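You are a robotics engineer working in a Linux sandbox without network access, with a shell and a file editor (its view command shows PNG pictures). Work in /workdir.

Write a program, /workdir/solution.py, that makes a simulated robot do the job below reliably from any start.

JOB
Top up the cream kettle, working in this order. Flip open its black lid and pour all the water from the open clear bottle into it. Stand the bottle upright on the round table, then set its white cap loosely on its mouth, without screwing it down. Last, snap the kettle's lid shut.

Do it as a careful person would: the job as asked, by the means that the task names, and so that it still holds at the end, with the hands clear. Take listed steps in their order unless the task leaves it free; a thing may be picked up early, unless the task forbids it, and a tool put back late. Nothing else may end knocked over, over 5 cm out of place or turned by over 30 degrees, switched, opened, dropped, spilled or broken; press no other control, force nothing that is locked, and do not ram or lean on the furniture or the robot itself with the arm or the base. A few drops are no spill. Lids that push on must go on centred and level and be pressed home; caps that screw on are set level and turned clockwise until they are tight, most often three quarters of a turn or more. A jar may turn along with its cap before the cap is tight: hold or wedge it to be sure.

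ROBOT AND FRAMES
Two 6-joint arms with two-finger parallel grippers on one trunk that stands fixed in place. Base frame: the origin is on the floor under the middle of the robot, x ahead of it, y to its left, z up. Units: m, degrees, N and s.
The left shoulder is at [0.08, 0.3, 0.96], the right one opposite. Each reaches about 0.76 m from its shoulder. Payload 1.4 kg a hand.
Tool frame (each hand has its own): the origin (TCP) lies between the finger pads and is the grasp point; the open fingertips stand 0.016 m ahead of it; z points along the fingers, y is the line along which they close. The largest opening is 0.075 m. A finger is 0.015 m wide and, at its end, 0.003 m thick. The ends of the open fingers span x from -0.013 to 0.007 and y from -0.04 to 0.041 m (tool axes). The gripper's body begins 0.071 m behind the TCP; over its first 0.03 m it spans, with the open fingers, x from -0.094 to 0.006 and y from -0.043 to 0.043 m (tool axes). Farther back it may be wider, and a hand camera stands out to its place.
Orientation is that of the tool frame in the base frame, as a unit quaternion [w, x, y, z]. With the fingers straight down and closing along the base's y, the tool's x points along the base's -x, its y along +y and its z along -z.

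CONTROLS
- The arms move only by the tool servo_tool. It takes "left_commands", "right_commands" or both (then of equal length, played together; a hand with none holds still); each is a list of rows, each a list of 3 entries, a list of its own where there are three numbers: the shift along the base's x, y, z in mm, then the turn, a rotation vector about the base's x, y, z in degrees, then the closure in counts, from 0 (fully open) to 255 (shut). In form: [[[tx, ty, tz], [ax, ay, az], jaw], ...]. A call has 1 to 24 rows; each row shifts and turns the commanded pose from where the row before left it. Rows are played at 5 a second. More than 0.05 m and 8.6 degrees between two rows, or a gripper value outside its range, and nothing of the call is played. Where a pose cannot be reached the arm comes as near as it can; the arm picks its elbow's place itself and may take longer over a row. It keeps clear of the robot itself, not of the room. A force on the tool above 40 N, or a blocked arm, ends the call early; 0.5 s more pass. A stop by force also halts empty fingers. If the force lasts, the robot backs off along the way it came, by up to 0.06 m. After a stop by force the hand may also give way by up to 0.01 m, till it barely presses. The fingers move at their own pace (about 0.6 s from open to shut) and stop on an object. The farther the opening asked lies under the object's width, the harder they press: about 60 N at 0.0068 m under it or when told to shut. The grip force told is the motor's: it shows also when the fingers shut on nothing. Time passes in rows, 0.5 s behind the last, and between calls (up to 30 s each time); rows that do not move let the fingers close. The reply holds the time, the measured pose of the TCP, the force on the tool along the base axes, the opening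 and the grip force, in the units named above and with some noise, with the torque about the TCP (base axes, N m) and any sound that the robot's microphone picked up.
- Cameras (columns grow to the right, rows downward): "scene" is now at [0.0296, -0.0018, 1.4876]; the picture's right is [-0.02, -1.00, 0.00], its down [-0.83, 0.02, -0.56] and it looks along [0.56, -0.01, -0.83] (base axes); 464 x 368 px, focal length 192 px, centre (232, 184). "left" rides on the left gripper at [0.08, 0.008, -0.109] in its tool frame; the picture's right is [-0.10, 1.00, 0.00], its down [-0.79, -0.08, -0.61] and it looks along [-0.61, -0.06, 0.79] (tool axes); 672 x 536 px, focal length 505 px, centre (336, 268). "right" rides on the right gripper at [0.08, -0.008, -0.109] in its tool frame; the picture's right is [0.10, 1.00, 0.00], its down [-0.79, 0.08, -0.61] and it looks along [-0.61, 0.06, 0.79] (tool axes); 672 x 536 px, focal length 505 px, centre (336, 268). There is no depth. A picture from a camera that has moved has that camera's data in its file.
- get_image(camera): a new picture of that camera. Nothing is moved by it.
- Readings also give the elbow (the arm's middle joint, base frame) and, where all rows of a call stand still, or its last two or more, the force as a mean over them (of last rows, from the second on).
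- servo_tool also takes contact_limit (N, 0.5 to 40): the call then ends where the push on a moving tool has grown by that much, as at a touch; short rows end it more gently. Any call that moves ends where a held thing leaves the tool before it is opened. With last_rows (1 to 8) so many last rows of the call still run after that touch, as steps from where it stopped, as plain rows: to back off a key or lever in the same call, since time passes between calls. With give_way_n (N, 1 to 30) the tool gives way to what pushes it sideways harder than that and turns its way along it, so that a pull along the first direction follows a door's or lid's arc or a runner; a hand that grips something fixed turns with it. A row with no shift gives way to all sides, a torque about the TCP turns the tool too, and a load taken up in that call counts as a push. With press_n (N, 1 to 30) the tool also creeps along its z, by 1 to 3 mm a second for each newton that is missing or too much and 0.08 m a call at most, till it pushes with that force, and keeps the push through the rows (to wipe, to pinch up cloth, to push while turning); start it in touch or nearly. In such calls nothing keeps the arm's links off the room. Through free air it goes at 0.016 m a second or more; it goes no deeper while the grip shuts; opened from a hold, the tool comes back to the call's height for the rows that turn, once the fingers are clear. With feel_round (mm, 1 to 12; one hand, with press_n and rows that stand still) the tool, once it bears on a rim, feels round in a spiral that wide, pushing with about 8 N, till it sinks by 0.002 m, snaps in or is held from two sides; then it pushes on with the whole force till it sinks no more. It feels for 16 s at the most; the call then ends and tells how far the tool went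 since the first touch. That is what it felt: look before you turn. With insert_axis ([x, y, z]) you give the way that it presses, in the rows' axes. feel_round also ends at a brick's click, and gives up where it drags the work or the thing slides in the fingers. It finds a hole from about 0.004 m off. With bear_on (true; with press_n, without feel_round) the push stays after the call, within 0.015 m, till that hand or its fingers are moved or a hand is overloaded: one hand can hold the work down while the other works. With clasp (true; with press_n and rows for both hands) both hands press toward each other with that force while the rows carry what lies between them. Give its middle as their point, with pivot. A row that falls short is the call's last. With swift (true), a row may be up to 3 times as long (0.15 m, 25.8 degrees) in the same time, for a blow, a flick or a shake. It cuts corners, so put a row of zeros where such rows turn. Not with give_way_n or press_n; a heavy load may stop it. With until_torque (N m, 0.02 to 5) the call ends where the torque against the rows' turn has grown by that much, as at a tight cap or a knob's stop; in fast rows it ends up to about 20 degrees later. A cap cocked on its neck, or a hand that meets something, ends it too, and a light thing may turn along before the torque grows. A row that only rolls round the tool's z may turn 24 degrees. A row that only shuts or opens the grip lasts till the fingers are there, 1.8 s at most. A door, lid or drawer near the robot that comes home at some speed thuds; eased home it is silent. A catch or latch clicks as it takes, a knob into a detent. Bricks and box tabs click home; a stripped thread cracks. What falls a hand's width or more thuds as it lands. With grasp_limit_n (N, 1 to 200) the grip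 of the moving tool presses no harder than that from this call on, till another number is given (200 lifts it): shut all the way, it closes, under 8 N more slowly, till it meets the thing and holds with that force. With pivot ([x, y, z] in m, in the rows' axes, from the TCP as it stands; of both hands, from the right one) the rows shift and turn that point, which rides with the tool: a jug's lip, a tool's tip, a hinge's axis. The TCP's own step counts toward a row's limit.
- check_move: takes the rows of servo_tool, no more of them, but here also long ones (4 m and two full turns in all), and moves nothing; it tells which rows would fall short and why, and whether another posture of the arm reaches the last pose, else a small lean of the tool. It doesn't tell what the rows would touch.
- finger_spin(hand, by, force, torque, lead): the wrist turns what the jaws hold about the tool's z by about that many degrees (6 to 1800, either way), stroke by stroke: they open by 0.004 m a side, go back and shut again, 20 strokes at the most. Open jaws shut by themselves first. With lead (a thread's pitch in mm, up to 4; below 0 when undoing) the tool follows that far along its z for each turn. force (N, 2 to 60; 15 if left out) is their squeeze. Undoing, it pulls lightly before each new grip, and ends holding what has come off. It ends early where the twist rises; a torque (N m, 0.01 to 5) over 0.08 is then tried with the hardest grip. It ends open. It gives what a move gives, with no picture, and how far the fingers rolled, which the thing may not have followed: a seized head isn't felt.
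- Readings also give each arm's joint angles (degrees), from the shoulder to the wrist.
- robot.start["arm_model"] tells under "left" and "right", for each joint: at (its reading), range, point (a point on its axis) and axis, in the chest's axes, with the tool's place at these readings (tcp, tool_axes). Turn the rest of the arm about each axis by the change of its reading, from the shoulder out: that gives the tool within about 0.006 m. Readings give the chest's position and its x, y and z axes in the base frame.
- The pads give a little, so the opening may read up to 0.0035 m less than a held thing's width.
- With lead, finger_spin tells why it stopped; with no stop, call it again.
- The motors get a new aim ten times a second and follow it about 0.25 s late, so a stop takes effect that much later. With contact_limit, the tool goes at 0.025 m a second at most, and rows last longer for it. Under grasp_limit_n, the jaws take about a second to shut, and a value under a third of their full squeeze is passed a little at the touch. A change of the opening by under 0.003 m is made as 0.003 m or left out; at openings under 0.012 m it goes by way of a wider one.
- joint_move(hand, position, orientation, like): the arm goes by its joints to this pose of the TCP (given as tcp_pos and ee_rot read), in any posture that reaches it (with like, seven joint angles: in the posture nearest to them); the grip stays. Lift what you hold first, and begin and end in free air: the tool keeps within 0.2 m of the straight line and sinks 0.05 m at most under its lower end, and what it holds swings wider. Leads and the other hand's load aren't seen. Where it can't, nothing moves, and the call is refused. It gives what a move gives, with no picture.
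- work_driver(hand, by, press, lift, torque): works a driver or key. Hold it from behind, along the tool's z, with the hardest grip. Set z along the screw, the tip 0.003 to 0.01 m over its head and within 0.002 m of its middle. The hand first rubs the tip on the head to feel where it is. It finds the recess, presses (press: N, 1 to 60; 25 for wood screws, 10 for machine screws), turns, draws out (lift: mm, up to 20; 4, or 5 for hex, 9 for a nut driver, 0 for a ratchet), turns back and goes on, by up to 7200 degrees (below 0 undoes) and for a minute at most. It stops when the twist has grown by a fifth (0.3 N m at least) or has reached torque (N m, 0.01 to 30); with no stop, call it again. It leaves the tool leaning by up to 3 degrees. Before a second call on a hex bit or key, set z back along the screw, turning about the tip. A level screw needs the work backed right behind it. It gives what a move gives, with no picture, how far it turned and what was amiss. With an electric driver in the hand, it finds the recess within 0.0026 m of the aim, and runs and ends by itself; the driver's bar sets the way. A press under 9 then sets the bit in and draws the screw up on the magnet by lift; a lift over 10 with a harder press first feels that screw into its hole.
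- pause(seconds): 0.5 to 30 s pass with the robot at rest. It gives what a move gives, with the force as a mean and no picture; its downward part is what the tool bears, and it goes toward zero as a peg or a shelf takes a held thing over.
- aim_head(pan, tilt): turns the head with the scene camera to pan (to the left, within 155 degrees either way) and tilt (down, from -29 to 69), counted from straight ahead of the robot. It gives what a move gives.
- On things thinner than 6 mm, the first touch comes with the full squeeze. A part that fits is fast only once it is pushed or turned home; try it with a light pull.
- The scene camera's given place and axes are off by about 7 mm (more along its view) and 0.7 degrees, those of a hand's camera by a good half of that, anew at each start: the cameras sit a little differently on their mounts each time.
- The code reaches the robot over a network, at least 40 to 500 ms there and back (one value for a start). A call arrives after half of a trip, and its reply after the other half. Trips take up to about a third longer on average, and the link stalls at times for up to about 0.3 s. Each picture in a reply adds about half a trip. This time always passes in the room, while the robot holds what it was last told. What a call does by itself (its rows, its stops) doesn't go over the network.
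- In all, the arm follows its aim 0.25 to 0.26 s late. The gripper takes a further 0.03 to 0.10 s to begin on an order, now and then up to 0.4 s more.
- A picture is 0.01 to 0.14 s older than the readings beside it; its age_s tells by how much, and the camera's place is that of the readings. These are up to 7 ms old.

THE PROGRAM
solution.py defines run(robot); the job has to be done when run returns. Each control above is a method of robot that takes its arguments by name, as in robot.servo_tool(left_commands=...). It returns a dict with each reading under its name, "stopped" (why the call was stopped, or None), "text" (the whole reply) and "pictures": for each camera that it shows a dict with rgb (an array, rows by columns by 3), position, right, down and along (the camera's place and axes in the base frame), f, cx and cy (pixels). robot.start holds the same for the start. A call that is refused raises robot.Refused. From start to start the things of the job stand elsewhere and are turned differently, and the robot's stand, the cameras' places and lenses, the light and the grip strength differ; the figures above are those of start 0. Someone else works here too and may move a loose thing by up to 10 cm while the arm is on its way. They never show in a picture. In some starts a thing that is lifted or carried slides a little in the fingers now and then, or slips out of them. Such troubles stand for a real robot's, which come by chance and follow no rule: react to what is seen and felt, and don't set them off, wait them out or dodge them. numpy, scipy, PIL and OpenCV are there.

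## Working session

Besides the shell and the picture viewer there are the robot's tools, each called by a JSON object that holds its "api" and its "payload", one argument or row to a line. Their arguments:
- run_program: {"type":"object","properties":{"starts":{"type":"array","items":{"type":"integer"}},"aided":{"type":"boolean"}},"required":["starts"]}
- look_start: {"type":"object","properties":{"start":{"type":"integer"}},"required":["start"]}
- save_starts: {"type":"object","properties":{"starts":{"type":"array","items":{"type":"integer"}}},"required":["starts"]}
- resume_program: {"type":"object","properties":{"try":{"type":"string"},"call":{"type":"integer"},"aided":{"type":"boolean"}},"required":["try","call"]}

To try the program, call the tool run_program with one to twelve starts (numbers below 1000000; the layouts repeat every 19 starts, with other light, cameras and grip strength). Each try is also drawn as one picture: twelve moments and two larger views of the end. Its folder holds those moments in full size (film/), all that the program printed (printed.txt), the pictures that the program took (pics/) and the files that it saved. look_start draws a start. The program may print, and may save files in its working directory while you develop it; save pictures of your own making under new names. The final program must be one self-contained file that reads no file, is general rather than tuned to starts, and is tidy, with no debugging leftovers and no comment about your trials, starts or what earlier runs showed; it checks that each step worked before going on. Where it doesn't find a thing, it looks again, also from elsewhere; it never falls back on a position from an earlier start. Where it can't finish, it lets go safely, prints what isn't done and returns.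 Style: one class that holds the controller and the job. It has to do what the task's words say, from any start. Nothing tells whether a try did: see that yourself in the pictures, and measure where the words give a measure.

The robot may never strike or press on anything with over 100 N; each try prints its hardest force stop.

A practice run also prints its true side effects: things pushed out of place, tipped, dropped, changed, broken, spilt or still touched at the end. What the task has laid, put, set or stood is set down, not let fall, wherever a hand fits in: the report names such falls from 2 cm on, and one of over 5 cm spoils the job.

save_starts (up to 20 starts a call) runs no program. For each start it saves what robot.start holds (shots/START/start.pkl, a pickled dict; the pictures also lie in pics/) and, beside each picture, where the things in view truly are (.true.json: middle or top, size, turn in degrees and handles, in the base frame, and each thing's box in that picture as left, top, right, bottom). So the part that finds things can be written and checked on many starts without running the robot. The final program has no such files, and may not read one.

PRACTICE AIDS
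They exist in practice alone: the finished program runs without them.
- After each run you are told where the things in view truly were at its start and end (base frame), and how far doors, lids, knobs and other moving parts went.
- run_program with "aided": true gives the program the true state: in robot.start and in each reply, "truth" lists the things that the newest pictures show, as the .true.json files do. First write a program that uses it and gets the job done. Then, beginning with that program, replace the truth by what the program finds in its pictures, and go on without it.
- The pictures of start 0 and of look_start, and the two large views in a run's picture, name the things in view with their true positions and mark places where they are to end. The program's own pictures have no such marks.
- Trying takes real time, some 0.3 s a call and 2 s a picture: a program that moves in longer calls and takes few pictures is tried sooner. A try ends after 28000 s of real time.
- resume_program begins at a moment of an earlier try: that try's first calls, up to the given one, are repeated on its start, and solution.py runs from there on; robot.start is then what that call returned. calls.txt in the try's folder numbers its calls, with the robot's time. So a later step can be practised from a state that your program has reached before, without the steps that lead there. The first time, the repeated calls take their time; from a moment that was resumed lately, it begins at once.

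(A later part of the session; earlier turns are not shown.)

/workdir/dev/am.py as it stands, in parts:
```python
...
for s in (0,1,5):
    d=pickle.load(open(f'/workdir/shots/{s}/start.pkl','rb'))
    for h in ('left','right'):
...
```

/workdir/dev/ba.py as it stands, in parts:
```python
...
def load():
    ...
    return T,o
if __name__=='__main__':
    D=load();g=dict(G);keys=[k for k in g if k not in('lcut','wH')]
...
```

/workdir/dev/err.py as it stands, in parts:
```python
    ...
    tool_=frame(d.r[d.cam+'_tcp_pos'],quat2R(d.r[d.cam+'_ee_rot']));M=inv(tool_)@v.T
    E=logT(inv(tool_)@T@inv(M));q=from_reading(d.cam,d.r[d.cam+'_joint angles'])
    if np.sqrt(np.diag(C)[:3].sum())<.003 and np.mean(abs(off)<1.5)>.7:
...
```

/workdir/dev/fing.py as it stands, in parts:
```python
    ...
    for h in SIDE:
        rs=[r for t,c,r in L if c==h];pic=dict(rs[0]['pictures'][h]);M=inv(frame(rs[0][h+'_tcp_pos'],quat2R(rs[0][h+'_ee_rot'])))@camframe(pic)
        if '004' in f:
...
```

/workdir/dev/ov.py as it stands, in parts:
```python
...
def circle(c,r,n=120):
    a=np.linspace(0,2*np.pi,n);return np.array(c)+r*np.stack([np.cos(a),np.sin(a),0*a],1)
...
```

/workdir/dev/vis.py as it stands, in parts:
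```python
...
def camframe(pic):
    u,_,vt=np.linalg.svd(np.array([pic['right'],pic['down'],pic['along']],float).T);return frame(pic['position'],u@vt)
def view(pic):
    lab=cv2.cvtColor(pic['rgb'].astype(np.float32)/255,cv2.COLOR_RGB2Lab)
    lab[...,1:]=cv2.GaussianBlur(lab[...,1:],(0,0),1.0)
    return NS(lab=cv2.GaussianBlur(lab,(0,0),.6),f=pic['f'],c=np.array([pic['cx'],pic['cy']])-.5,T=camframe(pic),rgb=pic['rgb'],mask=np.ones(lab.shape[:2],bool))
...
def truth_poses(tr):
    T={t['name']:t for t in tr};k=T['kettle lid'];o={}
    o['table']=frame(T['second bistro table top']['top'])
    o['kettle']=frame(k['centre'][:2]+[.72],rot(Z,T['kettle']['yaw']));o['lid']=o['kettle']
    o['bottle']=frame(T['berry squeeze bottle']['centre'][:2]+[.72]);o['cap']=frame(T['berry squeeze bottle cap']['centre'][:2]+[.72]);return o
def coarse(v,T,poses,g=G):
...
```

View /workdir/pics/a.png

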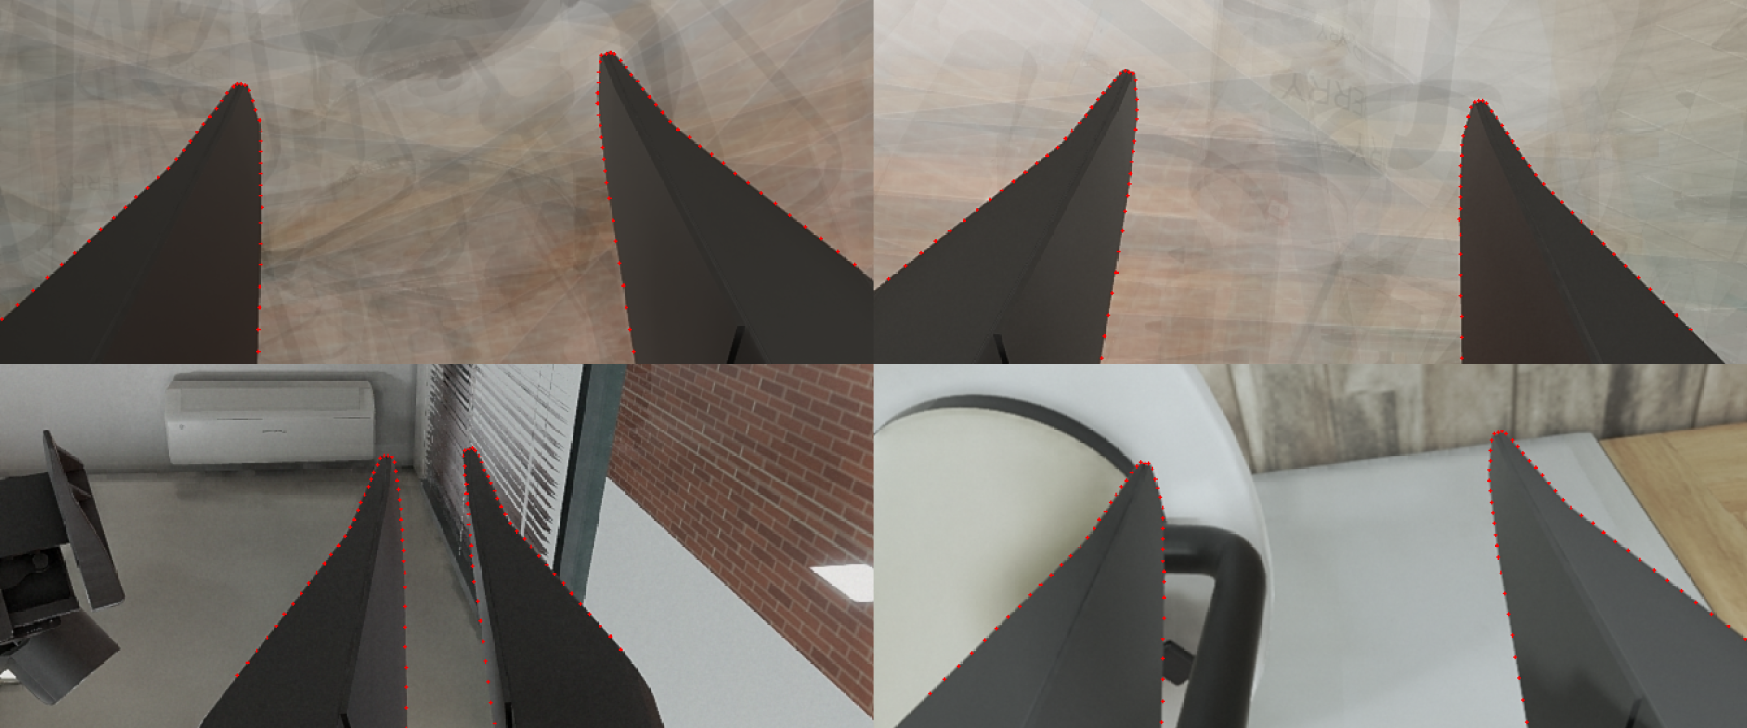

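```bash
cd /workdir; mkdir -p src; cat > src/a_geom.py <<'E'
"""Top up a kettle from a bottle, cap the bottle and shut the kettle's lid.

The things are found by matching their outlines with the edges in the pictures. One Kalman
filter holds their poses together with the errors of the arms and cameras, so every picture
also calibrates the arm that took it. Moves are planned for reach and clearance in that model.
Units: m, and degrees wherever an angle is named.
"""
from itertools import product
from types import SimpleNamespace

import cv2
import numpy as np
from numpy.linalg import inv, norm
from scipy.spatial.transform import Rotation

X, Y, Z = np.eye(3)


# ---------------------------------------------------------------- frames (4 x 4, also in stacks)

def frame(position=(0, 0, 0), axes=np.eye(3)):
    position, axes = np.asarray(position, float), np.asarray(axes, float)
    pose = np.zeros(np.broadcast_shapes(position.shape[:-1], axes.shape[:-2]) + (4, 4))
    pose[..., :3, :3], pose[..., :3, 3], pose[..., 3, 3] = axes, position, 1
    return pose


def turn(axis, degrees):
    angle = np.radians(degrees)[..., None, None]
    cross = np.cross(np.eye(3), axis)
    return frame(axes=np.eye(3) + np.sin(angle) * cross + (1 - np.cos(angle)) * (cross @ cross))


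def twist(vector):
    """The frame of a shift and a rotation vector (radians)."""
    return frame(vector[:3], cv2.Rodrigues(np.array(vector[3:], float))[0])


def untwist(pose):
    return np.concatenate([pose[..., :3, 3], Rotation.from_matrix(pose[..., :3, :3]).as_rotvec()], -1)


def apply(pose, points):
    points = np.asarray(points, float)
    if points.ndim == 1:
        return pose[..., :3, :3] @ points + pose[..., :3, 3]
    return points @ np.swapaxes(pose[..., :3, :3], -1, -2) + pose[..., None, :3, 3]


def unit(vectors):
    return vectors / np.maximum(norm(vectors, axis=-1, keepdims=True), 1e-12)


def bearing(vector):
    return np.degrees(np.arctan2(vector[..., 1], vector[..., 0]))


def lean(pose):
    """The angle between a frame's z axis and the vertical."""
    return np.degrees(np.arccos(np.clip(pose[..., 2, 2], -1, 1)))


def apart(a, b):
    """The distance and the angle between two poses."""
    cosine = ((a[..., :3, :3] * b[..., :3, :3]).sum((-1, -2)) - 1) / 2
    return norm(a[..., :3, 3] - b[..., :3, 3], axis=-1), np.degrees(np.arccos(np.clip(cosine, -1, 1)))


def between(a, b, step=0.01, degrees=3.0):
    """Evenly spaced poses from a to b, without a."""
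    distance, angle = apart(a, b)
    count = int(max(distance / step, angle / degrees)) + 1
    share = np.arange(1, count + 1)[:, None] / count
    spin = Rotation.from_matrix(b[:3, :3] @ a[:3, :3].T).as_rotvec()
    return frame(a[:3, 3] + share * (b[:3, 3] - a[:3, 3]),
                 Rotation.from_rotvec(share * spin).as_matrix() @ a[:3, :3])


def grid(*values):
    """All combinations of the values, one array for each."""
    return np.array(list(product(*values)), float).T


# ---------------------------------------------------------------- the arms
# Joints here: pan (to the left), shoulder, elbow, wrist pitch, wrist yaw (to the left), roll.

SIDE = {"left": 1.0, "right": -1.0}
OTHER = {"left": "right", "right": "left"}
UPPER_ARM, FOREARM, WRIST = 0.264, np.array([0.245, 0, 0.06]), 0.074
WRIST_TO_TCP = np.array([0.044, 0, 0.1664])
LEVEL_TOOL = frame(axes=[[0, 0, 1], [0, 1, 0], [-1, 0, 0]])
LOWEST, HIGHEST = np.array([[-140, -88, 2, -88, -88, -118], [140, 118, 175, 88, 88, 118]], float)
OPENING = 0.075


def arm_base(hand):
    return np.array([0.06, 0.3 * SIDE[hand], 0.96])


def tool_pose(position, yaw, pitch, roll=0.0):
    """The tool pointing along yaw, dipped by pitch, with its camera underneath at no roll."""
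    return frame(position) @ turn(Z, yaw) @ turn(Y, pitch) @ turn(X, roll) @ LEVEL_TOOL


def arm_chain(hand, q):
    """The frames of shoulder, elbow, wrist pitch joint, wrist centre and tool."""
    q = np.asarray(q, float)
    shoulder = frame(arm_base(hand)) @ turn(Z, q[..., 0]) @ frame(0.02 * X) @ turn(Y, q[..., 1])
    elbow = shoulder @ frame(UPPER_ARM * Z) @ turn(Y, q[..., 2] - 90)
    pitch = elbow @ frame(FOREARM) @ turn(Y, q[..., 3])
    wrist = pitch @ frame(WRIST * X)
    tool = wrist @ turn(Z, q[..., 4]) @ turn(X, q[..., 5]) @ LEVEL_TOOL @ frame(WRIST_TO_TCP)
    return shoulder, elbow, pitch, wrist, tool


def forward(hand, q):
    return arm_chain(hand, q)[-1]


def inverse(hand, pose):
    """The joint angles of a tool pose and the room left to the limits (degrees, or mm of reach)."""
    wrist = apply(pose, -WRIST_TO_TCP) - arm_base(hand)
    pan = bearing(wrist)
    axes = turn(Z, -pan) @ pose
    pitch = np.arctan2(-axes[..., 2, 2], axes[..., 0, 2])
    up = np.sin(pitch)[..., None] * axes[..., 0, :2] + np.cos(pitch)[..., None] * axes[..., 2, :2]
    out = np.hypot(wrist[..., 0], wrist[..., 1]) - 0.02 - WRIST * np.cos(pitch)
    high = wrist[..., 2] + WRIST * np.sin(pitch)
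    span, fore = np.hypot(out, high), norm(FOREARM)
    bend = np.arccos(np.clip((span ** 2 - UPPER_ARM ** 2 - fore ** 2) / (2 * UPPER_ARM * fore), -1, 1))
    shoulder = np.arctan2(out, high) - np.arctan2(fore * np.sin(bend), UPPER_ARM + fore * np.cos(bend))
    elbow = bend + np.arctan2(FOREARM[2], FOREARM[0])
    q = np.degrees(np.stack([np.radians(pan), shoulder, elbow,
                             (pitch - shoulder - elbow + 1.5 * np.pi) % (2 * np.pi) - np.pi,
                             np.arcsin(np.clip(axes[..., 1, 2], -1, 1)),
                             np.arctan2(up[..., 1], -up[..., 0])], -1))
    return q, np.minimum(np.minimum(q - LOWEST, HIGHEST - q).min(-1), 1000 * (UPPER_ARM + fore - span))


def hand_balls(opening, fingertips=True):
    """Balls (x, y, z, radius) in the tool frame that fill the gripper and its camera."""
    finger = [(0.000, 0.006, -0.014, 0.006), (-0.013, 0.005, -0.014, 0.006), (-0.025, 0.005, -0.014, 0.005),
              (-0.003, 0.010, -0.031, 0.009), (-0.022, 0.010, -0.031, 0.009), (-0.040, 0.008, -0.031, 0.008),
              (-0.008, 0.016, -0.054, 0.015), (-0.036, 0.016, -0.054, 0.015), (-0.060, 0.016, -0.056, 0.015),
              (-0.082, 0.016, -0.062, 0.013)]
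    if fingertips:
        finger += [(0.002, 0.002, 0.013, 0.003), (-0.004, 0.002, 0.013, 0.003),
                   (0.002, 0.003, 0.000, 0.004), (-0.013, 0.003, 0.000, 0.004)]
    balls = [(x, side * (opening / 2 + y), z, r) for x, y, z, r in finger for side in (1, -1)]
    balls += [(x, y, -0.085, 0.016) for x in (-0.078, -0.055, -0.032, -0.009) for y in (-0.04, -0.014, 0.014, 0.04)]
    balls += [(-0.044, 0, z, 0.034) for z in (-0.11, -0.14, -0.17)]
    balls += [(0.01, 0, -0.12, 0.01), (0.035, 0, -0.12, 0.012), (0.06, 0, -0.12, 0.014), (0.088, 0, -0.12, 0.026)]
    return np.array(balls)


def arm_balls(hand, q, in_hand):
    """The centres and radii of the balls that fill an arm, given those in its tool frame."""
    shoulder, elbow, pitch, wrist, tool = arm_chain(hand, q)
    parts = [(shoulder, [(0, 0, z, 0.05) for z in (0.07, 0.14, 0.2, 0.264)]),
             (elbow, [(x, 0, 0.06, 0.04) for x in (0.06, 0.12, 0.18, 0.245)]),
             (wrist, [(-0.04, 0, 0.03, 0.03), (0, 0, 0.068, 0.042)]), (tool, in_hand)]
    return (np.concatenate([apply(link, np.array(balls)[:, :3]) for link, balls in parts], -2),
            np.concatenate([np.array(balls)[:, 3] for _, balls in parts]))


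# ---------------------------------------------------------------- the things
# Each frame lies under the thing's axis at its foot. The kettle's x points to its handle, and
# the lid has the kettle's frame while it is shut. Profiles are rows of (radius, height).

def arc(centre, radius, first, last, count):
    angle = np.radians(np.linspace(first, last, count))
    return centre + radius * np.stack([np.cos(angle), np.sin(angle)], 1)


TABLE_TOP, TABLE_RADIUS = 0.72, 0.2986
KETTLE_WALL = np.array([(0.0778, 0.0161), (0.0745, 0.06), (0.0695, 0.105), (0.0646, 0.15), (0.0596, 0.19)])
KETTLE_FOOT, KETTLE_RIM, KETTLE_MOUTH = 0.0759, 0.196, 0.055
HANDLE = np.insert(np.vstack([(0.06, 0.1771), arc((0.0936, 0.1514), 0.029, 90, 0, 4), (0.1226, 0.134),
                              (0.1226, 0.087), arc((0.0936, 0.0694), 0.029, 0, -90, 4), (0.075, 0.0357)]), 1, 0, 1)
HANDLE_RADIUS = 0.0114
GAUGE = np.array([(r * np.cos(np.radians(a)), r * np.sin(np.radians(a)), z) for a, r, z in
                  ((-112.8, 0.0768, 0.0433), (-112.8, 0.0662, 0.145), (-93.3, 0.0662, 0.145), (-93.3, 0.0768, 0.0433))])
SWITCH, SPOUT = np.array([0.047, -0.096, 0.022]), np.array([-0.062, 0, 0.18])
LID_DOME = np.vstack([arc((0.054, 0.1977), 0.0049, -15, 72, 40),
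                      [(0.0555 * r, 0.2024 + 0.0056 * (1 - r * r)) for r in np.linspace(0.97, 0.05, 29)]])
LID_RADIUS, LID_BRIM, LID_CUT, LID_OPEN = 0.0589, 0.1964, -0.039, 82.0
HINGE, KNOB = np.array([0.0585, 0, 0.199]), np.array([-0.0129, 0, 0.2217])
KNOB_HEAD = arc((0.0067, KNOB[2]), 0.0049, -85, 85, 18)
BOTTLE = np.array([(0.0308, 0.006), (0.0308, 0.1498), (0.0238, 0.1602), (0.0238, 0.175)])
BOTTLE_RADIUS, (MOUTH_RADIUS, BOTTLE_HEIGHT) = BOTTLE[0, 0], BOTTLE[-1]
CAP_RADIUS, CAP_SKIRT = 0.0268, 0.0143
NOZZLE = np.array([(0.0083, CAP_SKIRT), (0.0017, 0.05)])
FINGER = np.array([(0.0055, 0.022, -0.0465), (0.0053, 0.0075, -0.0113), (0.0053, 0.0026, 0.016),
                   (0.0048, 0, 0.0154), (-0.0057, 0, 0.0154), (-0.0188, 0, 0.0006), (-0.0568, 0.003, -0.038)])
EXTENT = {"kettle": ((0.02, 0, 0.1), 0.13), "lid": ((0, 0, 0.205), 0.06),
          "bottle": ((0, 0, 0.09), 0.095), "cap": ((0, 0, 0.02), 0.035)}


def lid_turn(degrees):
    return frame(HINGE) @ turn(Y, degrees) @ frame(-HINGE)


def distance_to(name, points):
    """How far points in a thing's frame lie outside it."""
    x, y, z = np.moveaxis(points, -1, 0)
    radius = np.hypot(x, y)

    def outside(side, low, high):
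        end = np.maximum(low - z, z - high)
        return np.where((side > 0) & (end > 0), np.hypot(side, end), np.maximum(side, end))

    def lathed(profile, low):
        return outside(radius - np.interp(z, profile[:, 1], profile[:, 0]), low, profile[-1, 1])

    if name == "table":
        return outside(radius - TABLE_RADIUS, -0.03, 0)
    if name == "kettle":
        dx, dz = np.abs(x - 0.06) - 0.0336, np.abs(z - 0.1104) - 0.041
        loop = np.hypot(np.maximum(dx, 0), np.maximum(dz, 0)) + np.minimum(np.maximum(dx, dz), 0) - 0.029
        body = np.vstack([(KETTLE_FOOT - 0.001, 0), KETTLE_WALL, (LID_RADIUS - 0.001, KETTLE_RIM)])
        return np.minimum.reduce([lathed(body, 0), np.maximum(np.hypot(loop, y) - HANDLE_RADIUS, 0.05 - x),
                                  outside(np.hypot(x - SPOUT[0], y) - 0.021, 0.165, KETTLE_RIM),
                                  outside(np.hypot(x - SWITCH[0], y - SWITCH[1]) - 0.02, 0.017, 0.027)])
    if name == "lid":
        plate = outside(radius - LID_RADIUS + 0.001, LID_BRIM, np.interp(radius, *LID_DOME[:10:-1].T))
        return np.maximum(plate, LID_CUT - x)
    if name == "knob":
        return outside(np.hypot(x - KNOB[0], y) - 0.012, LID_BRIM, KNOB[2] + 0.005)
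    if name == "bottle":
        return lathed(BOTTLE, 0)
    return np.minimum(outside(radius - CAP_RADIUS, 0, CAP_SKIRT), lathed(NOZZLE, 0))


def thing_balls(name):
    """Balls that fill a thing that is carried."""
    if name == "bottle":
        balls = [(0, 0, z, BOTTLE_RADIUS) for z in np.linspace(0.031, 0.14, 7)]
        rings = (0.026, 0.005), (0.019, BOTTLE_HEIGHT - 0.005)
    else:
        balls, rings = [(0, 0, 0.025, 0.008), (0, 0, 0.044, 0.006)], [(0.022, 0.005)]
    return np.array(balls + [(x, y, z, 0.005) for r, z in rings for x, y in arc(0, r, 0, 324, 10)])


# Outlines as seen from an eye: points, outward normals across the line of sight, and validity.

def along(corners, count):
    """Points and directions along a line through the corners, the same number on each stretch."""
    at = (np.arange(count) + 0.5) / count * (len(corners) - 1)
    stretch = np.diff(corners, axis=0)[at.astype(int)]
    return corners[at.astype(int)] + stretch * (at % 1)[:, None], unit(stretch)


def silhouette(profile, eye, count=None, centre=np.zeros(3)):
    points, tangents = along(profile, count) if count else (profile, unit(np.gradient(profile, axis=0)))
    (r, z), (down, out), eye = points.T, tangents.T, eye - centre
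    cosine = (r + down * (eye[2] - z) / np.maximum(out, 1e-6)) / max(np.hypot(*eye[:2]), 1e-6)
    angle = np.arctan2(eye[1], eye[0]) + np.arccos(np.clip(cosine, -1, 1)) * [[1], [-1]]
    radial = np.stack([np.cos(angle), np.sin(angle), 0 * angle], -1)
    return ((radial * r[:, None] + z[:, None] * Z + centre).reshape(-1, 3),
            (radial * out[:, None] - down[:, None] * Z).reshape(-1, 3), np.tile(np.abs(cosine) < 1, 2))


def crease(points, tangents, outward, eye):
    normals = unit(np.cross(tangents, points - eye))
    return points, normals * np.where((normals * outward).sum(-1) < 0, -1, 1)[:, None], np.ones(len(points), bool)


def ring(radius, height, eye, out, up, count):
    radial = np.insert(arc(0, 1, 0, 360, count + 1)[1:], 2, 0, 1)
    return crease(radius * radial + height * Z, np.cross(Z, radial), out * radial + up * Z, eye)


def tube(path, radius, eye, count):
    axis, tangents = along(path, count)
    sight = axis - eye - tangents * ((axis - eye) * tangents).sum(1)[:, None]
    sine = np.minimum(radius / norm(sight, axis=1, keepdims=True), 1)
    side = np.cross(tangents, unit(sight)) * np.sqrt(1 - sine ** 2)
    normals = np.vstack([side - unit(sight) * sine, -side - unit(sight) * sine])
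    return np.vstack([axis, axis]) + radius * normals, normals, np.ones(2 * count, bool)


def only(outline, test):
    return outline[0], outline[1], outline[2] & test(outline[0])


def outlines(name, eye):
    """A thing's outlines, each with a flag that tells whether its inner side is the darker one."""
    def facing(points):
        return (unit(points * [1, 1, 0]) * unit(eye - points)).sum(1) > 0.2

    def off_spout(points):
        return (points[:, 0] > -0.035) | (points[:, 2] < 0.14)

    def on_lid(points):
        return points[:, 0] > LID_CUT

    if name == "table":
        return [(ring(TABLE_RADIUS, 0, eye, 1, 0, 240), False)]
    if name == "kettle":
        sides = [along(GAUGE[[i - 1, i]], 12 if i % 2 else 3) for i in range(4)]
        points, tangents = (np.vstack(part) for part in zip(*sides))
        return [(ring(KETTLE_FOOT, 0, eye, 1, -1, 72), True),
                (only(ring(KETTLE_WALL[0, 0] + 0.0005, KETTLE_WALL[0, 1], eye, 0, 1, 72), facing), True),
                (only(silhouette(KETTLE_WALL, eye, 28), off_spout), False),
                (tube(HANDLE, HANDLE_RADIUS, eye, 33), True),
                (only(crease(points, tangents, points - GAUGE.mean(0), eye), facing), True)]
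    if name == "lid":
        cut = np.array([(LID_CUT, y, LID_BRIM + 0.004) for y in np.linspace(-0.04, 0.04, 14)])
        return [(only(silhouette(LID_DOME, eye), on_lid), True),
                (only(ring(LID_RADIUS, LID_BRIM, eye, 1, -1, 64), on_lid), True),
                (only(crease(cut, Y, -X, eye), lambda points: points[:, 2] > eye[2] + 0.05), True),
                (silhouette(KNOB_HEAD, eye, centre=KNOB * X), False)]
    if name == "bottle":
        return [(silhouette(BOTTLE[:2], eye, 28), False), (silhouette(BOTTLE[1:], eye, 8), False),
                (ring(MOUTH_RADIUS, BOTTLE_HEIGHT, eye, 1, 1, 40), False),
                (only(ring(0.0265, 0, eye, 1, -1, 32), lambda p: ((eye - p) * (unit(p) - Z)).sum(1) > 0), False)]
    if name == "cap":
        return [(ring(CAP_RADIUS, CAP_SKIRT, eye, 1, 1, 40), False), (ring(CAP_RADIUS, 0, eye, 1, -1, 40), False),
                (silhouette(np.array([(CAP_RADIUS, 0), (CAP_RADIUS, CAP_SKIRT)]), eye, 4), False),
                (silhouette(NOZZLE, eye, 8), False)]
    fingers = []
    for side in (1, -1):
        stretches = [along((FINGER[i:i + 2] + OPENING / 2 * Y) * [1, side, 1], count)
                     for i, count in enumerate((14, 10, 3, 4, 8, 12))]
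        points, tangents = (np.vstack(part) for part in zip(*stretches))
        fingers.append((crease(points, tangents, side * np.cross(points - eye, tangents), eye), True))
    return fingers


# ---------------------------------------------------------------- pictures

def read_picture(camera, picture):
    lab = cv2.cvtColor(np.asarray(picture["rgb"], np.float32) / 255, cv2.COLOR_RGB2Lab)
    lab[..., 0] *= np.clip(75 / np.percentile(lab[..., 0], 85), 0.9, 1.8)
    lab[..., 1:] = cv2.GaussianBlur(lab[..., 1:], (0, 0), 1.0)
    lab = cv2.GaussianBlur(lab, (0, 0), 0.6)
    gx, gy = (cv2.Sobel(lab, cv2.CV_32F, *order, scale=1 / 8) for order in ((1, 0), (0, 1)))
    direction = np.dstack([(gx * gx - gy * gy).sum(-1), 2 * (gx * gy).sum(-1)])
    slope = np.dstack([gx[..., 0], gy[..., 0]])
    edges = np.dstack([direction / ((gx * gx + gy * gy).sum(-1, keepdims=True) + 1),
                       1.2 * slope / np.sqrt((slope * slope).sum(-1, keepdims=True) + 16)])
    left, _, right = np.linalg.svd(np.array([picture["right"], picture["down"], picture["along"]], float).T)
    return SimpleNamespace(camera=camera, lab=lab, edges=edges, pose=frame(picture["position"], left @ right),
                           f=picture["f"], centre=np.array([picture["cx"], picture["cy"]]) - 0.5,
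                           free=np.ones(lab.shape[:2], bool), grain=0.4 if camera == "scene" else 1.0)


def project(view, points):
    return points[..., :2] / np.maximum(points[..., 2:], 1e-3) * view.f + view.centre


def sample(image, pixels, border=cv2.BORDER_CONSTANT):
    return np.concatenate([cv2.remap(image, pixels[i:i + 30000].astype(np.float32), None, cv2.INTER_LINEAR,
                                     borderMode=border) for i in range(0, len(pixels), 30000)])


def edge_field(view, blur, masked=True):
    edges = view.edges * view.free[..., None] if masked else view.edges
    return cv2.GaussianBlur(edges, (0, 0), blur) if blur else edges


def agreement(field, pixels, normals, dark):
    """How well the picture's edges run along outline points: near 1 on an edge, near 0 by chance."""
    found, (nx, ny) = sample(field, pixels), np.moveaxis(normals, -1, 0)
    return np.where(dark, found[..., 2] * nx + found[..., 3] * ny,
                    found[..., 0] * (nx * nx - ny * ny) + found[..., 1] * 2 * nx * ny)


def nearest_edges(view, marks, reach):
    """The offset along each mark's normal to the likeliest edge, and that edge's strength."""
    step = 0.5 if reach < 4 else 1.0
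    steps = np.arange(-np.ceil(reach) - 1, np.ceil(reach) + 1.01, step)
    across = marks.pixels[:, None] + marks.normals[:, None] * steps[:, None]
    tangents = (marks.normals[:, ::-1] * [1, -1])[:, None] * view.grain
    profile = sum(sample(view.lab, across + k * tangents, cv2.BORDER_REPLICATE) for k in (-1.5, 0, 1.5)) / 3
    slope = np.gradient(profile, step, axis=1)
    size = np.where(marks.dark[:, None], np.maximum(slope[..., 0], 0) / 2, np.sqrt((slope ** 2 * [1, 2, 2]).sum(-1)))
    before, here, after = size[:, :-2], size[:, 1:-1], size[:, 2:]
    strength = here / (here + 1.5) * ((here >= before) & (here > after))
    offset = steps[1:-1] + step * np.clip((before - after) / np.minimum(2 * (before + after) - 4 * here, -1e-6), -1, 1)
    best = np.arange(len(size)), (strength * np.exp(-0.5 * (steps[1:-1] / reach) ** 2)).argmax(1)
    return offset[best], strength[best]


E
cat > src/b_est.py <<'E'
class Failure(Exception):
    """A step of the job that cannot be done."""


BLOCKS = ["scene", "table", "kettle", "lid", "bottle", "cap"] + [
    hand + part for hand in SIDE for part in ("_joints", "_slack", "_mount")]
SLOT = {name: slice(6 * i, 6 * i + 6) for i, name in enumerate(BLOCKS)}
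SIZE = 6 * len(BLOCKS)
SLACK = (2.0, 2.0, 2.0, 0.3, 0.3, 0.3)


def variances(spread):
    """The covariance of a pose with these standard deviations in mm and degrees."""
    return np.diag(np.r_[np.array(spread[:3]) / 1000, np.radians(spread[3:])] ** 2)


class KettleJob:
    def __init__(self, robot):
        self.robot = robot
        self.state = robot.start
        self.command = {hand: self.reading(hand) for hand in SIDE}
        self.jaw = {hand: 0 for hand in SIDE}
        self.holder = {"bottle": None, "cap": None}
        self.known = []
        self.mean = {name: np.zeros(6) if name.endswith("_joints") else np.eye(4) for name in BLOCKS}
        self.cov = np.zeros((SIZE, SIZE))
        self.doubt("scene", (4, 4, 7, 0.5, 0.5, 0.5))
        self.given = {"scene": read_picture("scene", robot.start["pictures"]["scene"]).pose}
        for hand in SIDE:
            self.given[hand] = inv(self.reading(hand)) @ read_picture(hand, robot.start["pictures"][hand]).pose
            self.doubt(hand + "_slack", SLACK)
            self.doubt(hand + "_mount", (2.5, 2.5, 5, 0.25, 0.25, 0.25))
            self.cov[SLOT[hand + "_joints"], SLOT[hand + "_joints"]] = np.diag(
                np.radians([0.7, 1.4, 1.7, 2.7, 1.7, 3.0]) ** 2)

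    # ------------------------------------------------------------ the model of the scene

    def reading(self, hand):
        w, x, y, z = self.state[hand + "_ee_rot"]
        return frame(self.state[hand + "_tcp_pos"], Rotation.from_quat([x, y, z, w]).as_matrix())

    def joints(self, hand):
        pan, shoulder, _, elbow, pitch, yaw, roll = self.state[hand + "_joint angles"]
        return np.array([-SIDE[hand] * pan, shoulder, elbow, pitch, SIDE[hand] * (yaw - 90), -SIDE[hand] * roll])

    def true_joints(self, hand):
        return self.joints(hand) + np.degrees(self.mean[hand + "_joints"])

    def shifted(self, change):
        return {name: value + change[SLOT[name]] if name.endswith("_joints") else value @ twist(change[SLOT[name]])
                for name, value in self.mean.items()}

    def frames(self, change=None):
        """The estimated poses of the tools, cameras and things, after a change of the estimate."""
        mean = self.mean if change is None else self.shifted(change)
        poses = {"scene_camera": self.given["scene"] @ mean["scene"], "table": mean["table"], "kettle": mean["kettle"]}
        poses["lid"] = poses["knob"] = mean["kettle"] @ frame(HINGE) @ mean["lid"] @ frame(-HINGE)
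        for hand in SIDE:
            read, true = forward(hand, self.joints(hand) + np.degrees([np.zeros(6), mean[hand + "_joints"]]))
            poses[hand] = true @ inv(read) @ self.reading(hand) @ mean[hand + "_slack"]
            poses[hand + "_camera"] = poses[hand] @ self.given[hand] @ mean[hand + "_mount"]
        for name, hand in self.holder.items():
            poses[name] = poses[hand] @ mean[name] if hand else mean[name]
        return poses

    def pose(self, name):
        return self.frames()[name]

    def lid_angle(self):
        return np.degrees(untwist(self.mean["lid"])[4])

    def doubt(self, name, spread):
        self.cov[SLOT[name], SLOT[name]] += variances(spread)

    def put(self, name, pose, spread):
        """Start a thing's estimate afresh."""
        self.mean[name] = pose
        self.cov[SLOT[name], :] = self.cov[:, SLOT[name]] = 0
        self.doubt(name, spread)
        if name not in self.known:
            self.known.append(name)

    def stand(self, name, pose, spread):
        """Start afresh with a thing that stands upright on the table."""
        upright = frame([*pose[:2, 3], TABLE_TOP]) @ turn(Z, bearing(pose[:2, 0]))
        self.put(name, upright, (spread, spread, 0, 0, 0, spread if name == "kettle" else 0))

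    def loosen(self, hand, kept):
        """Keep only a share of what is known about the arm's play, which changes as it moves."""
        slot = SLOT[hand + "_slack"]
        self.mean[hand + "_slack"] = twist(kept * untwist(self.mean[hand + "_slack"]))
        self.cov[slot, :] *= kept
        self.cov[:, slot] *= kept
        self.cov[slot, slot] += (1 - kept ** 2) * variances(SLACK)

    # ------------------------------------------------------------ matching the model with a picture

    def cover(self, view):
        """Mark the pixels that the robot itself fills."""
        poses, covered = self.frames(), np.zeros(view.free.shape, np.uint8)
        to_camera = inv(poses[view.camera + "_camera"])
        if view.camera == "scene":
            for hand in SIDE:
                centres, radii = arm_balls(hand, self.true_joints(hand), hand_balls(self.state[hand + "_width"]))
                centres = apply(to_camera, centres)
                for pixel, size in zip(project(view, centres), view.f * radii / np.maximum(centres[:, 2], 0.05)):
                    cv2.circle(covered, tuple(np.clip(pixel, -9999, 9999).astype(int).tolist()), int(size + 2), 1, -1)
        else:
            half = self.state[view.camera + "_width"] / 2
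            finger = np.vstack([FINGER, [(0.006, 0.03, -0.055), (0.006, 0.03, -0.07), (0.006, 0, -0.07)]])
            body = grid((-0.09, 0.006), (-0.06, 0.06), (-0.064, -0.09)).T
            for corners in (finger + half * Y, (finger + half * Y) * [1, -1, 1], body):
                pixels = project(view, apply(to_camera @ poses[view.camera], corners))
                cv2.fillConvexPoly(covered, cv2.convexHull(pixels.astype(np.int32)), 1)
            covered = cv2.dilate(covered, np.ones((13, 13), np.uint8))
        view.free = covered == 0

    def hidden(self, view, poses, points, blockers):
        """Which points the things, or the arm opposite the camera, hide from it."""
        eye, hidden = poses[view.camera + "_camera"][:3, 3], np.zeros(len(points), bool)
        length, sight = norm(eye - points, axis=1), unit(eye - points)
        for name in blockers:
            middle, size = EXTENT[name]
            nearest = ((apply(poses[name], middle) - points) * sight).sum(1)
            first, last = np.clip(nearest - size, 0.002, length), np.clip(nearest + size, 0.002, length)
            steps = first[:, None] + (last - first)[:, None] * np.linspace(0, 1, 24) ** 1.3
            rays = apply(inv(poses[name]), points[:, None] + sight[:, None] * steps[..., None])
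            hidden |= (distance_to(name, rays) < -0.0003).any(1)
        if view.camera in SIDE:
            hand = OTHER[view.camera]
            centres, radii = arm_balls(hand, self.true_joints(hand), hand_balls(self.state[hand + "_width"]))
            offsets = centres - points[:, None]
            nearest = np.clip((offsets * sight[:, None]).sum(-1), 0, length[:, None])
            hidden |= (norm(offsets - nearest[..., None] * sight[:, None], axis=-1) < radii + 0.002).any(1)
        return hidden

    def marks(self, view, poses, names, blockers=None, clipped=True):
        """The outline points of the named things that the camera should see."""
        if blockers is None:
            blockers = [name for name in self.known if name in ("kettle", "lid", "cap")]
        camera, parts = poses[view.camera + "_camera"], []
        for name in names:
            to_camera = inv(camera) @ poses[name]
            for (points, normals, valid), dark in outlines(name, inv(to_camera)[:3, 3]):
                seen = apply(to_camera, points)
                pixels = project(view, seen)
                valid = valid & (seen[:, 2] > 0.03)
                if clipped:
                    valid &= (pixels > 3).all(1) & (pixels < np.array(view.free.shape[::-1]) - 4).all(1)
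                    if name not in SIDE:
                        valid[valid] = view.free[tuple(pixels[valid].astype(int).T[::-1])]
                kept = np.flatnonzero(valid)
                kept = kept[np.unique(pixels[kept] // (4 * view.grain) @ [1, 10000], return_index=True)[1]]
                parts.append((np.full(len(kept), name), apply(poses[name], points[kept]),
                              normals[kept] @ poses[name][:3, :3].T, pixels[kept], np.full(len(kept), dark)))
        owners, points, normals, pixels, dark = (np.concatenate(part) for part in zip(*parts))
        shown = np.isin(owners, list(SIDE)) | ~self.hidden(view, poses, points + 0.001 * normals, blockers)
        return SimpleNamespace(names=owners[shown], points=points[shown], across=normals[shown], pixels=pixels[shown],
                               normals=unit((normals[shown] @ camera[:3, :3])[:, :2]), dark=dark[shown])

    def sensitivities(self, view, names):
        """How each thing moves in the camera's frame (shift and turn) with each estimated value."""
        def seen(change):
            poses = self.frames(change)
            return inv(poses[view.camera + "_camera"]) @ np.array([poses[name] for name in names])

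        rates, back = np.zeros((len(names), 6, SIZE)), inv(seen(None))
        for i in np.flatnonzero(np.diag(self.cov) > 0):
            rates[..., i] = untwist(seen(np.eye(SIZE)[i] * 1e-5) @ back) / 1e-5
        return dict(zip(names, rates))

    @staticmethod
    def pixel_rates(view, poses, marks, rates):
        points = apply(inv(poses[view.camera + "_camera"]), marks.points)
        rates = np.array([rates[name] for name in marks.names])
        motion = rates[:, :3] + np.cross(rates[:, 3:], points[..., None], axis=1)
        return (motion[:, :2] - (points[:, :2] / points[:, 2:])[..., None] * motion[:, 2:]) * (
            view.f / points[:, 2, None, None])

    def rough_fit(self, view, names, rates):
        """The change of the estimate, drawn from its doubt, under which the outlines agree best."""
        poses = self.frames()
        marks = self.marks(view, poses, names)
        if len(marks.names) < 10:
            return np.zeros(SIZE)
        values, vectors = np.linalg.eigh(self.cov)
        root = vectors * np.sqrt(np.maximum(values, 0))
        moves = self.pixel_rates(view, poses, marks, rates) @ root
        _, sizes, modes = np.linalg.svd((moves * marks.normals[..., None]).sum(1), full_matrices=False)
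        sizes = sizes / np.sqrt(len(moves)) / view.grain
        modes, sizes = modes[sizes > 0.4][:12], sizes[sizes > 0.4][:12]
        if not len(modes):
            return np.zeros(SIZE)
        moves, random = (moves @ modes.T).astype(np.float32), np.random.default_rng(0)
        tries = random.normal(size=(int(np.clip(300 * sizes[0], 500, 6000)), len(modes))) * 1.3
        tries[0] = 0
        for blur, keep in ((5, 60), (4, 40), (3, 30), (2.5, 20), (2, 10), (1.5, 1)):
            field = edge_field(view, blur * view.grain, masked=names[0] not in SIDE)
            pixels = marks.pixels + np.einsum("pik,tk->tpi", moves, tries.astype(np.float32), optimize=True)
            score = agreement(field, pixels, marks.normals, marks.dark).mean(1) * blur - 0.004 * (tries ** 2).sum(1)
            best = tries[np.argsort(-score)[:keep]]
            tries = np.repeat(best, 900 // keep, 0)
            tries = np.vstack([best, tries + random.normal(size=tries.shape) * np.minimum(0.5 * blur / sizes, 0.6)])
        return root @ modes.T @ best[0]

    def fit(self, view, names, rough=True):
        """Fit the estimate to a picture, without keeping the result yet."""
        rates = self.sensitivities(view, names)
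        change = self.rough_fit(view, names, rates) if rough else np.zeros(SIZE)
        information = np.zeros((SIZE, SIZE))
        for reach in np.array([7, 5, 4, 3, 3]) * (1 + view.grain) / 2:
            poses = self.frames(change)
            marks = self.marks(view, poses, names)
            if not len(marks.names):
                break
            offsets, strengths = nearest_edges(view, marks, reach)
            slopes = (self.pixel_rates(view, poses, marks, rates) * marks.normals[..., None]).sum(1)
            weights = strengths / (1 + (offsets / (0.35 * reach)) ** 2) ** 2
            for name in names:
                own = marks.names == name
                weights[own] *= min(1, 40 / max(own.sum(), 1))
            information = slopes.T @ (slopes * weights[:, None])
            change = self.cov @ np.linalg.solve(np.eye(SIZE) + information @ self.cov,
                                                slopes.T @ (weights * (offsets + slopes @ change)))
        marks = self.marks(view, self.frames(change), names)
        counts = {name: int((marks.names == name).sum()) for name in names}
        scores = dict.fromkeys(names, 0.0)
        if len(marks.names):
            agree = agreement(edge_field(view, 0.7 * view.grain, False), marks.pixels[None], marks.normals, marks.dark)[0]
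            scores = {name: agree[marks.names == name].sum() / max(counts[name], 1) for name in names}
        return SimpleNamespace(change=change, information=information, counts=counts, scores=scores)

    def keep(self, fitted):
        self.mean = self.shifted(fitted.change)
        cov = self.cov @ inv(np.eye(SIZE) + fitted.information @ self.cov)
        self.cov = (cov + cov.T) / 2

    def scan(self, view, name, around, radius, count=3):
        """The likeliest places for a thing that stands within the radius of a point."""
        poses, step = self.frames(), 0.004 if name in ("bottle", "cap") else 0.007
        camera = poses[view.camera + "_camera"]
        places = grid(*[np.arange(-radius, radius, step)] * 2, [0]).T
        places = places[norm(places, axis=1) < radius] + [*around[:2], TABLE_TOP]
        if name != "table":
            places = places[norm(places - poses["table"][:3, 3], axis=1) < TABLE_RADIUS]
        for other, size in (("kettle", KETTLE_FOOT), ("bottle", BOTTLE_RADIUS)):
            if other in self.known and other != name and not self.holder.get(other) and name != "kettle":
                places = places[norm(places - poses[other][:3, 3], axis=1) > size + 0.02]
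        middles = apply(inv(camera), places + (EXTENT[name][0][2] if name in EXTENT else 0) * Z)
        places = places[(middles[:, 2] > 0.08) & (np.abs(project(view, middles) / view.centre - 1) < 1.1).all(1)]
        if not len(places):
            return []
        stands = frame(places) @ turn(Z, bearing(camera[:3, 3] - places))
        typical = stands[norm(places - places.mean(0), axis=1).argmin()]
        names = [name, "lid"] if name == "kettle" else [name]
        field, found = edge_field(view, 2.2 * view.grain + 0.2), []
        for yaw in range(0, 360, 15) if name == "kettle" else [0]:
            poses[name] = typical @ turn(Z, yaw)
            if name == "kettle":
                poses["lid"] = poses[name] @ lid_turn(self.lid_angle())
            marks = self.marks(view, poses, names, [n for n in names if n in ("kettle", "lid", "cap")], False)
            some = slice(None, None, len(marks.dark) // 120 + 1)
            moved = (inv(camera) @ stands @ inv(typical)).astype(np.float32)
            normals = unit((marks.across[some] @ np.swapaxes(moved[:, :3, :3], 1, 2))[..., :2])
            pixels = project(view, apply(moved, marks.points[some]))
            found.append((agreement(field, pixels, normals, marks.dark[some]).mean(1), np.full(len(places), yaw)))
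        scores, yaws = (np.concatenate(part) for part in zip(*found))
        places, best = np.tile(np.arange(len(places)), len(found)), []
        while len(best) < count and scores.max() > 0:
            i = scores.argmax()
            best.append(stands[places[i]] @ turn(Z, yaws[i]))
            near = norm(stands[places, :3, 3] - best[-1][:3, 3], axis=1) < 0.025
            scores[near & (np.abs((yaws - yaws[i] + 180) % 360 - 180) < 40)] = 0
        return best

    def search(self, view, name, around, radius):
        """Scan a picture for a thing and fit each likely place; the best comes first."""
        before, results = (dict(self.mean), self.cov.copy(), list(self.known)), []
        names = [name, "lid"] if name == "kettle" else [name]
        for place in self.scan(view, name, around, radius):
            self.cov[:] = 0
            self.stand(name, place, 6)
            self.known += [n for n in names if n not in self.known]
            fitted = self.fit(view, names, rough=False)
            count = sum(fitted.counts.values())
            score = sum(fitted.scores[n] * fitted.counts[n] for n in names) / max(count, 40)
            results.append((score, self.frames(fitted.change)[name]))
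            self.mean, self.cov, self.known = dict(before[0]), before[1].copy(), list(before[2])
        return sorted(results, key=lambda result: -result[0])
E
cat > dev/t1.py <<'E'
import sys,pickle,json,time
exec(open('/workdir/src/a_geom.py').read()+open('/workdir/src/b_est.py').read())
np.set_printoptions(precision=3,suppress=True,linewidth=160)
def truth_of(tr):
    T={t['name']:t for t in tr};o={'table':frame(T['second bistro table top']['top'])}
    o['kettle']=frame(T['kettle lid']['centre'][:2]+[.72])@turn(Z,T['kettle']['yaw'])
    for k,n in (('bottle','berry squeeze bottle'),('cap','berry squeeze bottle cap')):
        if n in T:o[k]=frame(T[n]['centre'][:2]+[.72])
    return o
def overlay(job,view,rgb,names,k=1):
    m=job.marks(view,job.frames(),names);im=rgb.copy();im[~view.free]=im[~view.free]*.8+[0,0,40];im=cv2.resize(im,None,fx=k,fy=k,interpolation=cv2.INTER_CUBIC)
    for u,d in zip(m.pixels,m.dark): cv2.circle(im,tuple(int(round((x+.5)*k-.5)) for x in u),1,(255,0,0) if d else (0,0,255),-1)
    return im
def save(ims,out,cols,k=1.):
    ims=list(ims)+[ims[0]*0]*(-len(ims)%cols);W=np.vstack([np.hstack(ims[i:i+cols]) for i in range(0,len(ims),cols)]);cv2.imwrite(out,cv2.resize(W[...,::-1],None,fx=k,fy=k,interpolation=cv2.INTER_AREA))
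if __name__=='__main__':
  for s in map(int,sys.argv[1:]):
    st=pickle.load(open(f'/workdir/shots/{s}/start.pkl','rb'));tr=truth_of(json.load(open(f'/workdir/shots/{s}/pics/000_scene.true.json'))['things'])
    job=KettleJob(SimpleNamespace(start=st));v=read_picture('scene',st['pictures']['scene']);job.cover(v);t=time.time();out=f'{s:3d}'
    for name in ('table','kettle','bottle','cap'):
        res=job.search(v,name,(0.6,0) if name=='table' else job.mean['table'][:3,3],0.3)
        e=[(r[1][:2,3]-tr[name][:2,3])*1000 for r in res]
        out+=f' | {name} '+' '.join(f'{r[0]:.2f}'+('*' if norm(x)<25 and (name!='kettle' or apart(r[1],tr[name])[1]<15) else '') for r,x in zip(res,e))+f' e {e[0].round()}'+(f' {apart(res[0][1],tr[name])[1]:.0f}d' if name=='kettle' else '')
        job.stand(name,res[0][1],15)
        if name=='kettle': job.put('lid',np.eye(4),[0]*6)
    print(out,f'{time.time()-t:.1f}s')
E
cd dev; python3 t1.py $(seq 0 18)
```

```text
  0 | table 0.61* 0.33 0.24 e [-9. -6.] | kettle 0.76* 0.57 0.57 e [ -9. -13.] 0d | bottle 0.62* 0.43 0.38 e [-14.  -9.] | cap 0.56* 0.45 0.43 e [-10.  -9.] 1.4s
  1 | table 0.62* 0.26* 0.25 e [-9.  5.] | kettle 0.82* 0.64 0.55 e [-3.  4.] 1d | bottle 0.74* 0.55* 0.43 e [1. 4.] | cap 0.60* 0.08 0.02 e [-4.  5.] 1.6s
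  2 | table 0.59* 0.31 0.27 e [4. 9.] | kettle 0.78* 0.55 0.51 e [10.  5.] 1d | bottle 0.68* 0.54* 0.46 e [5. 7.] | cap 0.42* 0.31 0.07 e [7. 7.] 1.6s
  3 | table 0.71* 0.26 0.18 e [-9.  4.] | kettle 0.93* 0.70 0.67 e [-6. -1.] 0d | bottle 0.64* 0.47 0.09 e [-10.   4.] | cap 0.46* 0.23 0.09 e [-8.  4.] 1.6s
  4 | table 0.79* 0.33* 0.32* e [ 8. -5.] | kettle 0.77* 0.62 0.53 e [ 7. -3.] 0d | bottle 0.62* 0.49 0.40 e [ 3. -1.] | cap 0.51 0.47* 0.00 e [165.  31.] 1.3s
  5 | table 0.70* 0.26* 0.22 e [-7. -1.] | kettle 0.83* 0.65 0.56 e [-4. -3.] 0d | bottle 0.52* 0.45 0.28 e [-4. -1.] | cap 0.41* 0.31 0.08 e [-1. -2.] 1.4s
  6 | table 0.77* 0.31 0.19 e [-0. -7.] | kettle 0.68* 0.54 0.51 e [ 0. -8.] 6d | bottle 0.69* 0.60* 0.47* e [ 3. -7.] | cap 0.29 0.00 0.00 e [323.  34.] 1.4s
  7 | table 0.75* 0.32* 0.18 e [-5.  7.] | kettle 0.74* 0.58 0.48 e [-1.  6.] 0d | bottle 0.66* 0.47* 0.31 e [3. 5.] | cap 0.54* 0.37 0.12 e [2. 4.] 1.4s
  8 | table 0.77* 0.26* 0.19 e [-13.  -5.] | kettle 0.81* 0.66 0.64 e [-9. -1.] 1d | bottle 0.68* 0.59 0.30 e [-12.  -3.] | cap 0.55* 0.33 0.05 e [-9. -4.] 1.6s
  9 | table 0.91* 0.18* 0.13 e [-4. -7.] | kettle 0.76* 0.59 0.50 e [-7. -9.] 0d | bottle 0.68* 0.52 0.40 e [-4. -6.] | cap 0.65* 0.54 0.06 e [-2. -7.] 1.7s
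 10 | table 0.70* 0.32 0.21 e [-4.  5.] | kettle 0.85* 0.66 0.56 e [1. 5.] 0d | bottle 0.70* 0.49 0.46 e [2. 5.] | cap 0.65* 0.32 0.04 e [1. 4.] 1.4s
 11 | table 0.67* 0.26 0.24 e [-4. -0.] | kettle 0.84* 0.70 0.66 e [4. 1.] 1d | bottle 0.65* 0.47 0.44 e [-2. -0.] | cap 0.42* 0.32 0.02 e [-0. -4.] 1.6s
 12 | table 0.49* 0.26 0.25 e [-6. -0.] | kettle 0.77* 0.68 0.66 e [4. 4.] 0d | bottle 0.64* 0.48* 0.47 e [ 7. -5.] | cap 0.60* 0.45 0.31 e [ 3. -2.] 1.6s
 13 | table 0.73* 0.29 0.24 e [ 3. -9.] | kettle 0.87* 0.65 0.58 e [  4. -10.] 0d | bottle 0.66* 0.37 0.34 e [ 6. -9.] | cap 0.62* 0.35 0.28 e [ 7. -9.] 1.8s
 14 | table 0.80* 0.26* 0.20 e [-1. -4.] | kettle 0.89* 0.70 0.59 e [ 5. -4.] 1d | bottle 0.59* 0.47 0.33 e [-1. -3.] | cap 0.57* 0.45 0.42 e [ 3. -4.] 1.6s
 15 | table 0.82* 0.26 0.23* e [ 0. -7.] | kettle 0.85* 0.62 0.57 e [ 1. -2.] 0d | bottle 0.61* 0.59 0.32 e [-2. -6.] | cap 0.49* 0.42 0.03 e [ 5. -7.] 1.8s
 16 | table 0.70* 0.40* 0.35 e [ -7. -13.] | kettle 0.75* 0.65 0.62 e [-2. -8.] 0d | bottle 0.63* 0.56 0.42 e [ -2. -10.] | cap 0.39 0.31* 0.00 e [209.  62.] 1.4s
 17 | table 0.84* 0.31 0.20* e [1. 7.] | kettle 0.88* 0.65 0.63 e [3. 9.] 1d | bottle 0.63* 0.48 0.35 e [-4.  7.] | cap 0.53* 0.17 0.02 e [2. 7.] 1.6s
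 18 | table 0.85* 0.29* 0.28* e [12.  1.] | kettle 0.83* 0.65 0.56 e [15. -4.] 0d | bottle 0.42 0.39 0.34 e [-180.  219.] | cap 0.42* 0.40 0.32 e [14.  1.] 1.6s
```

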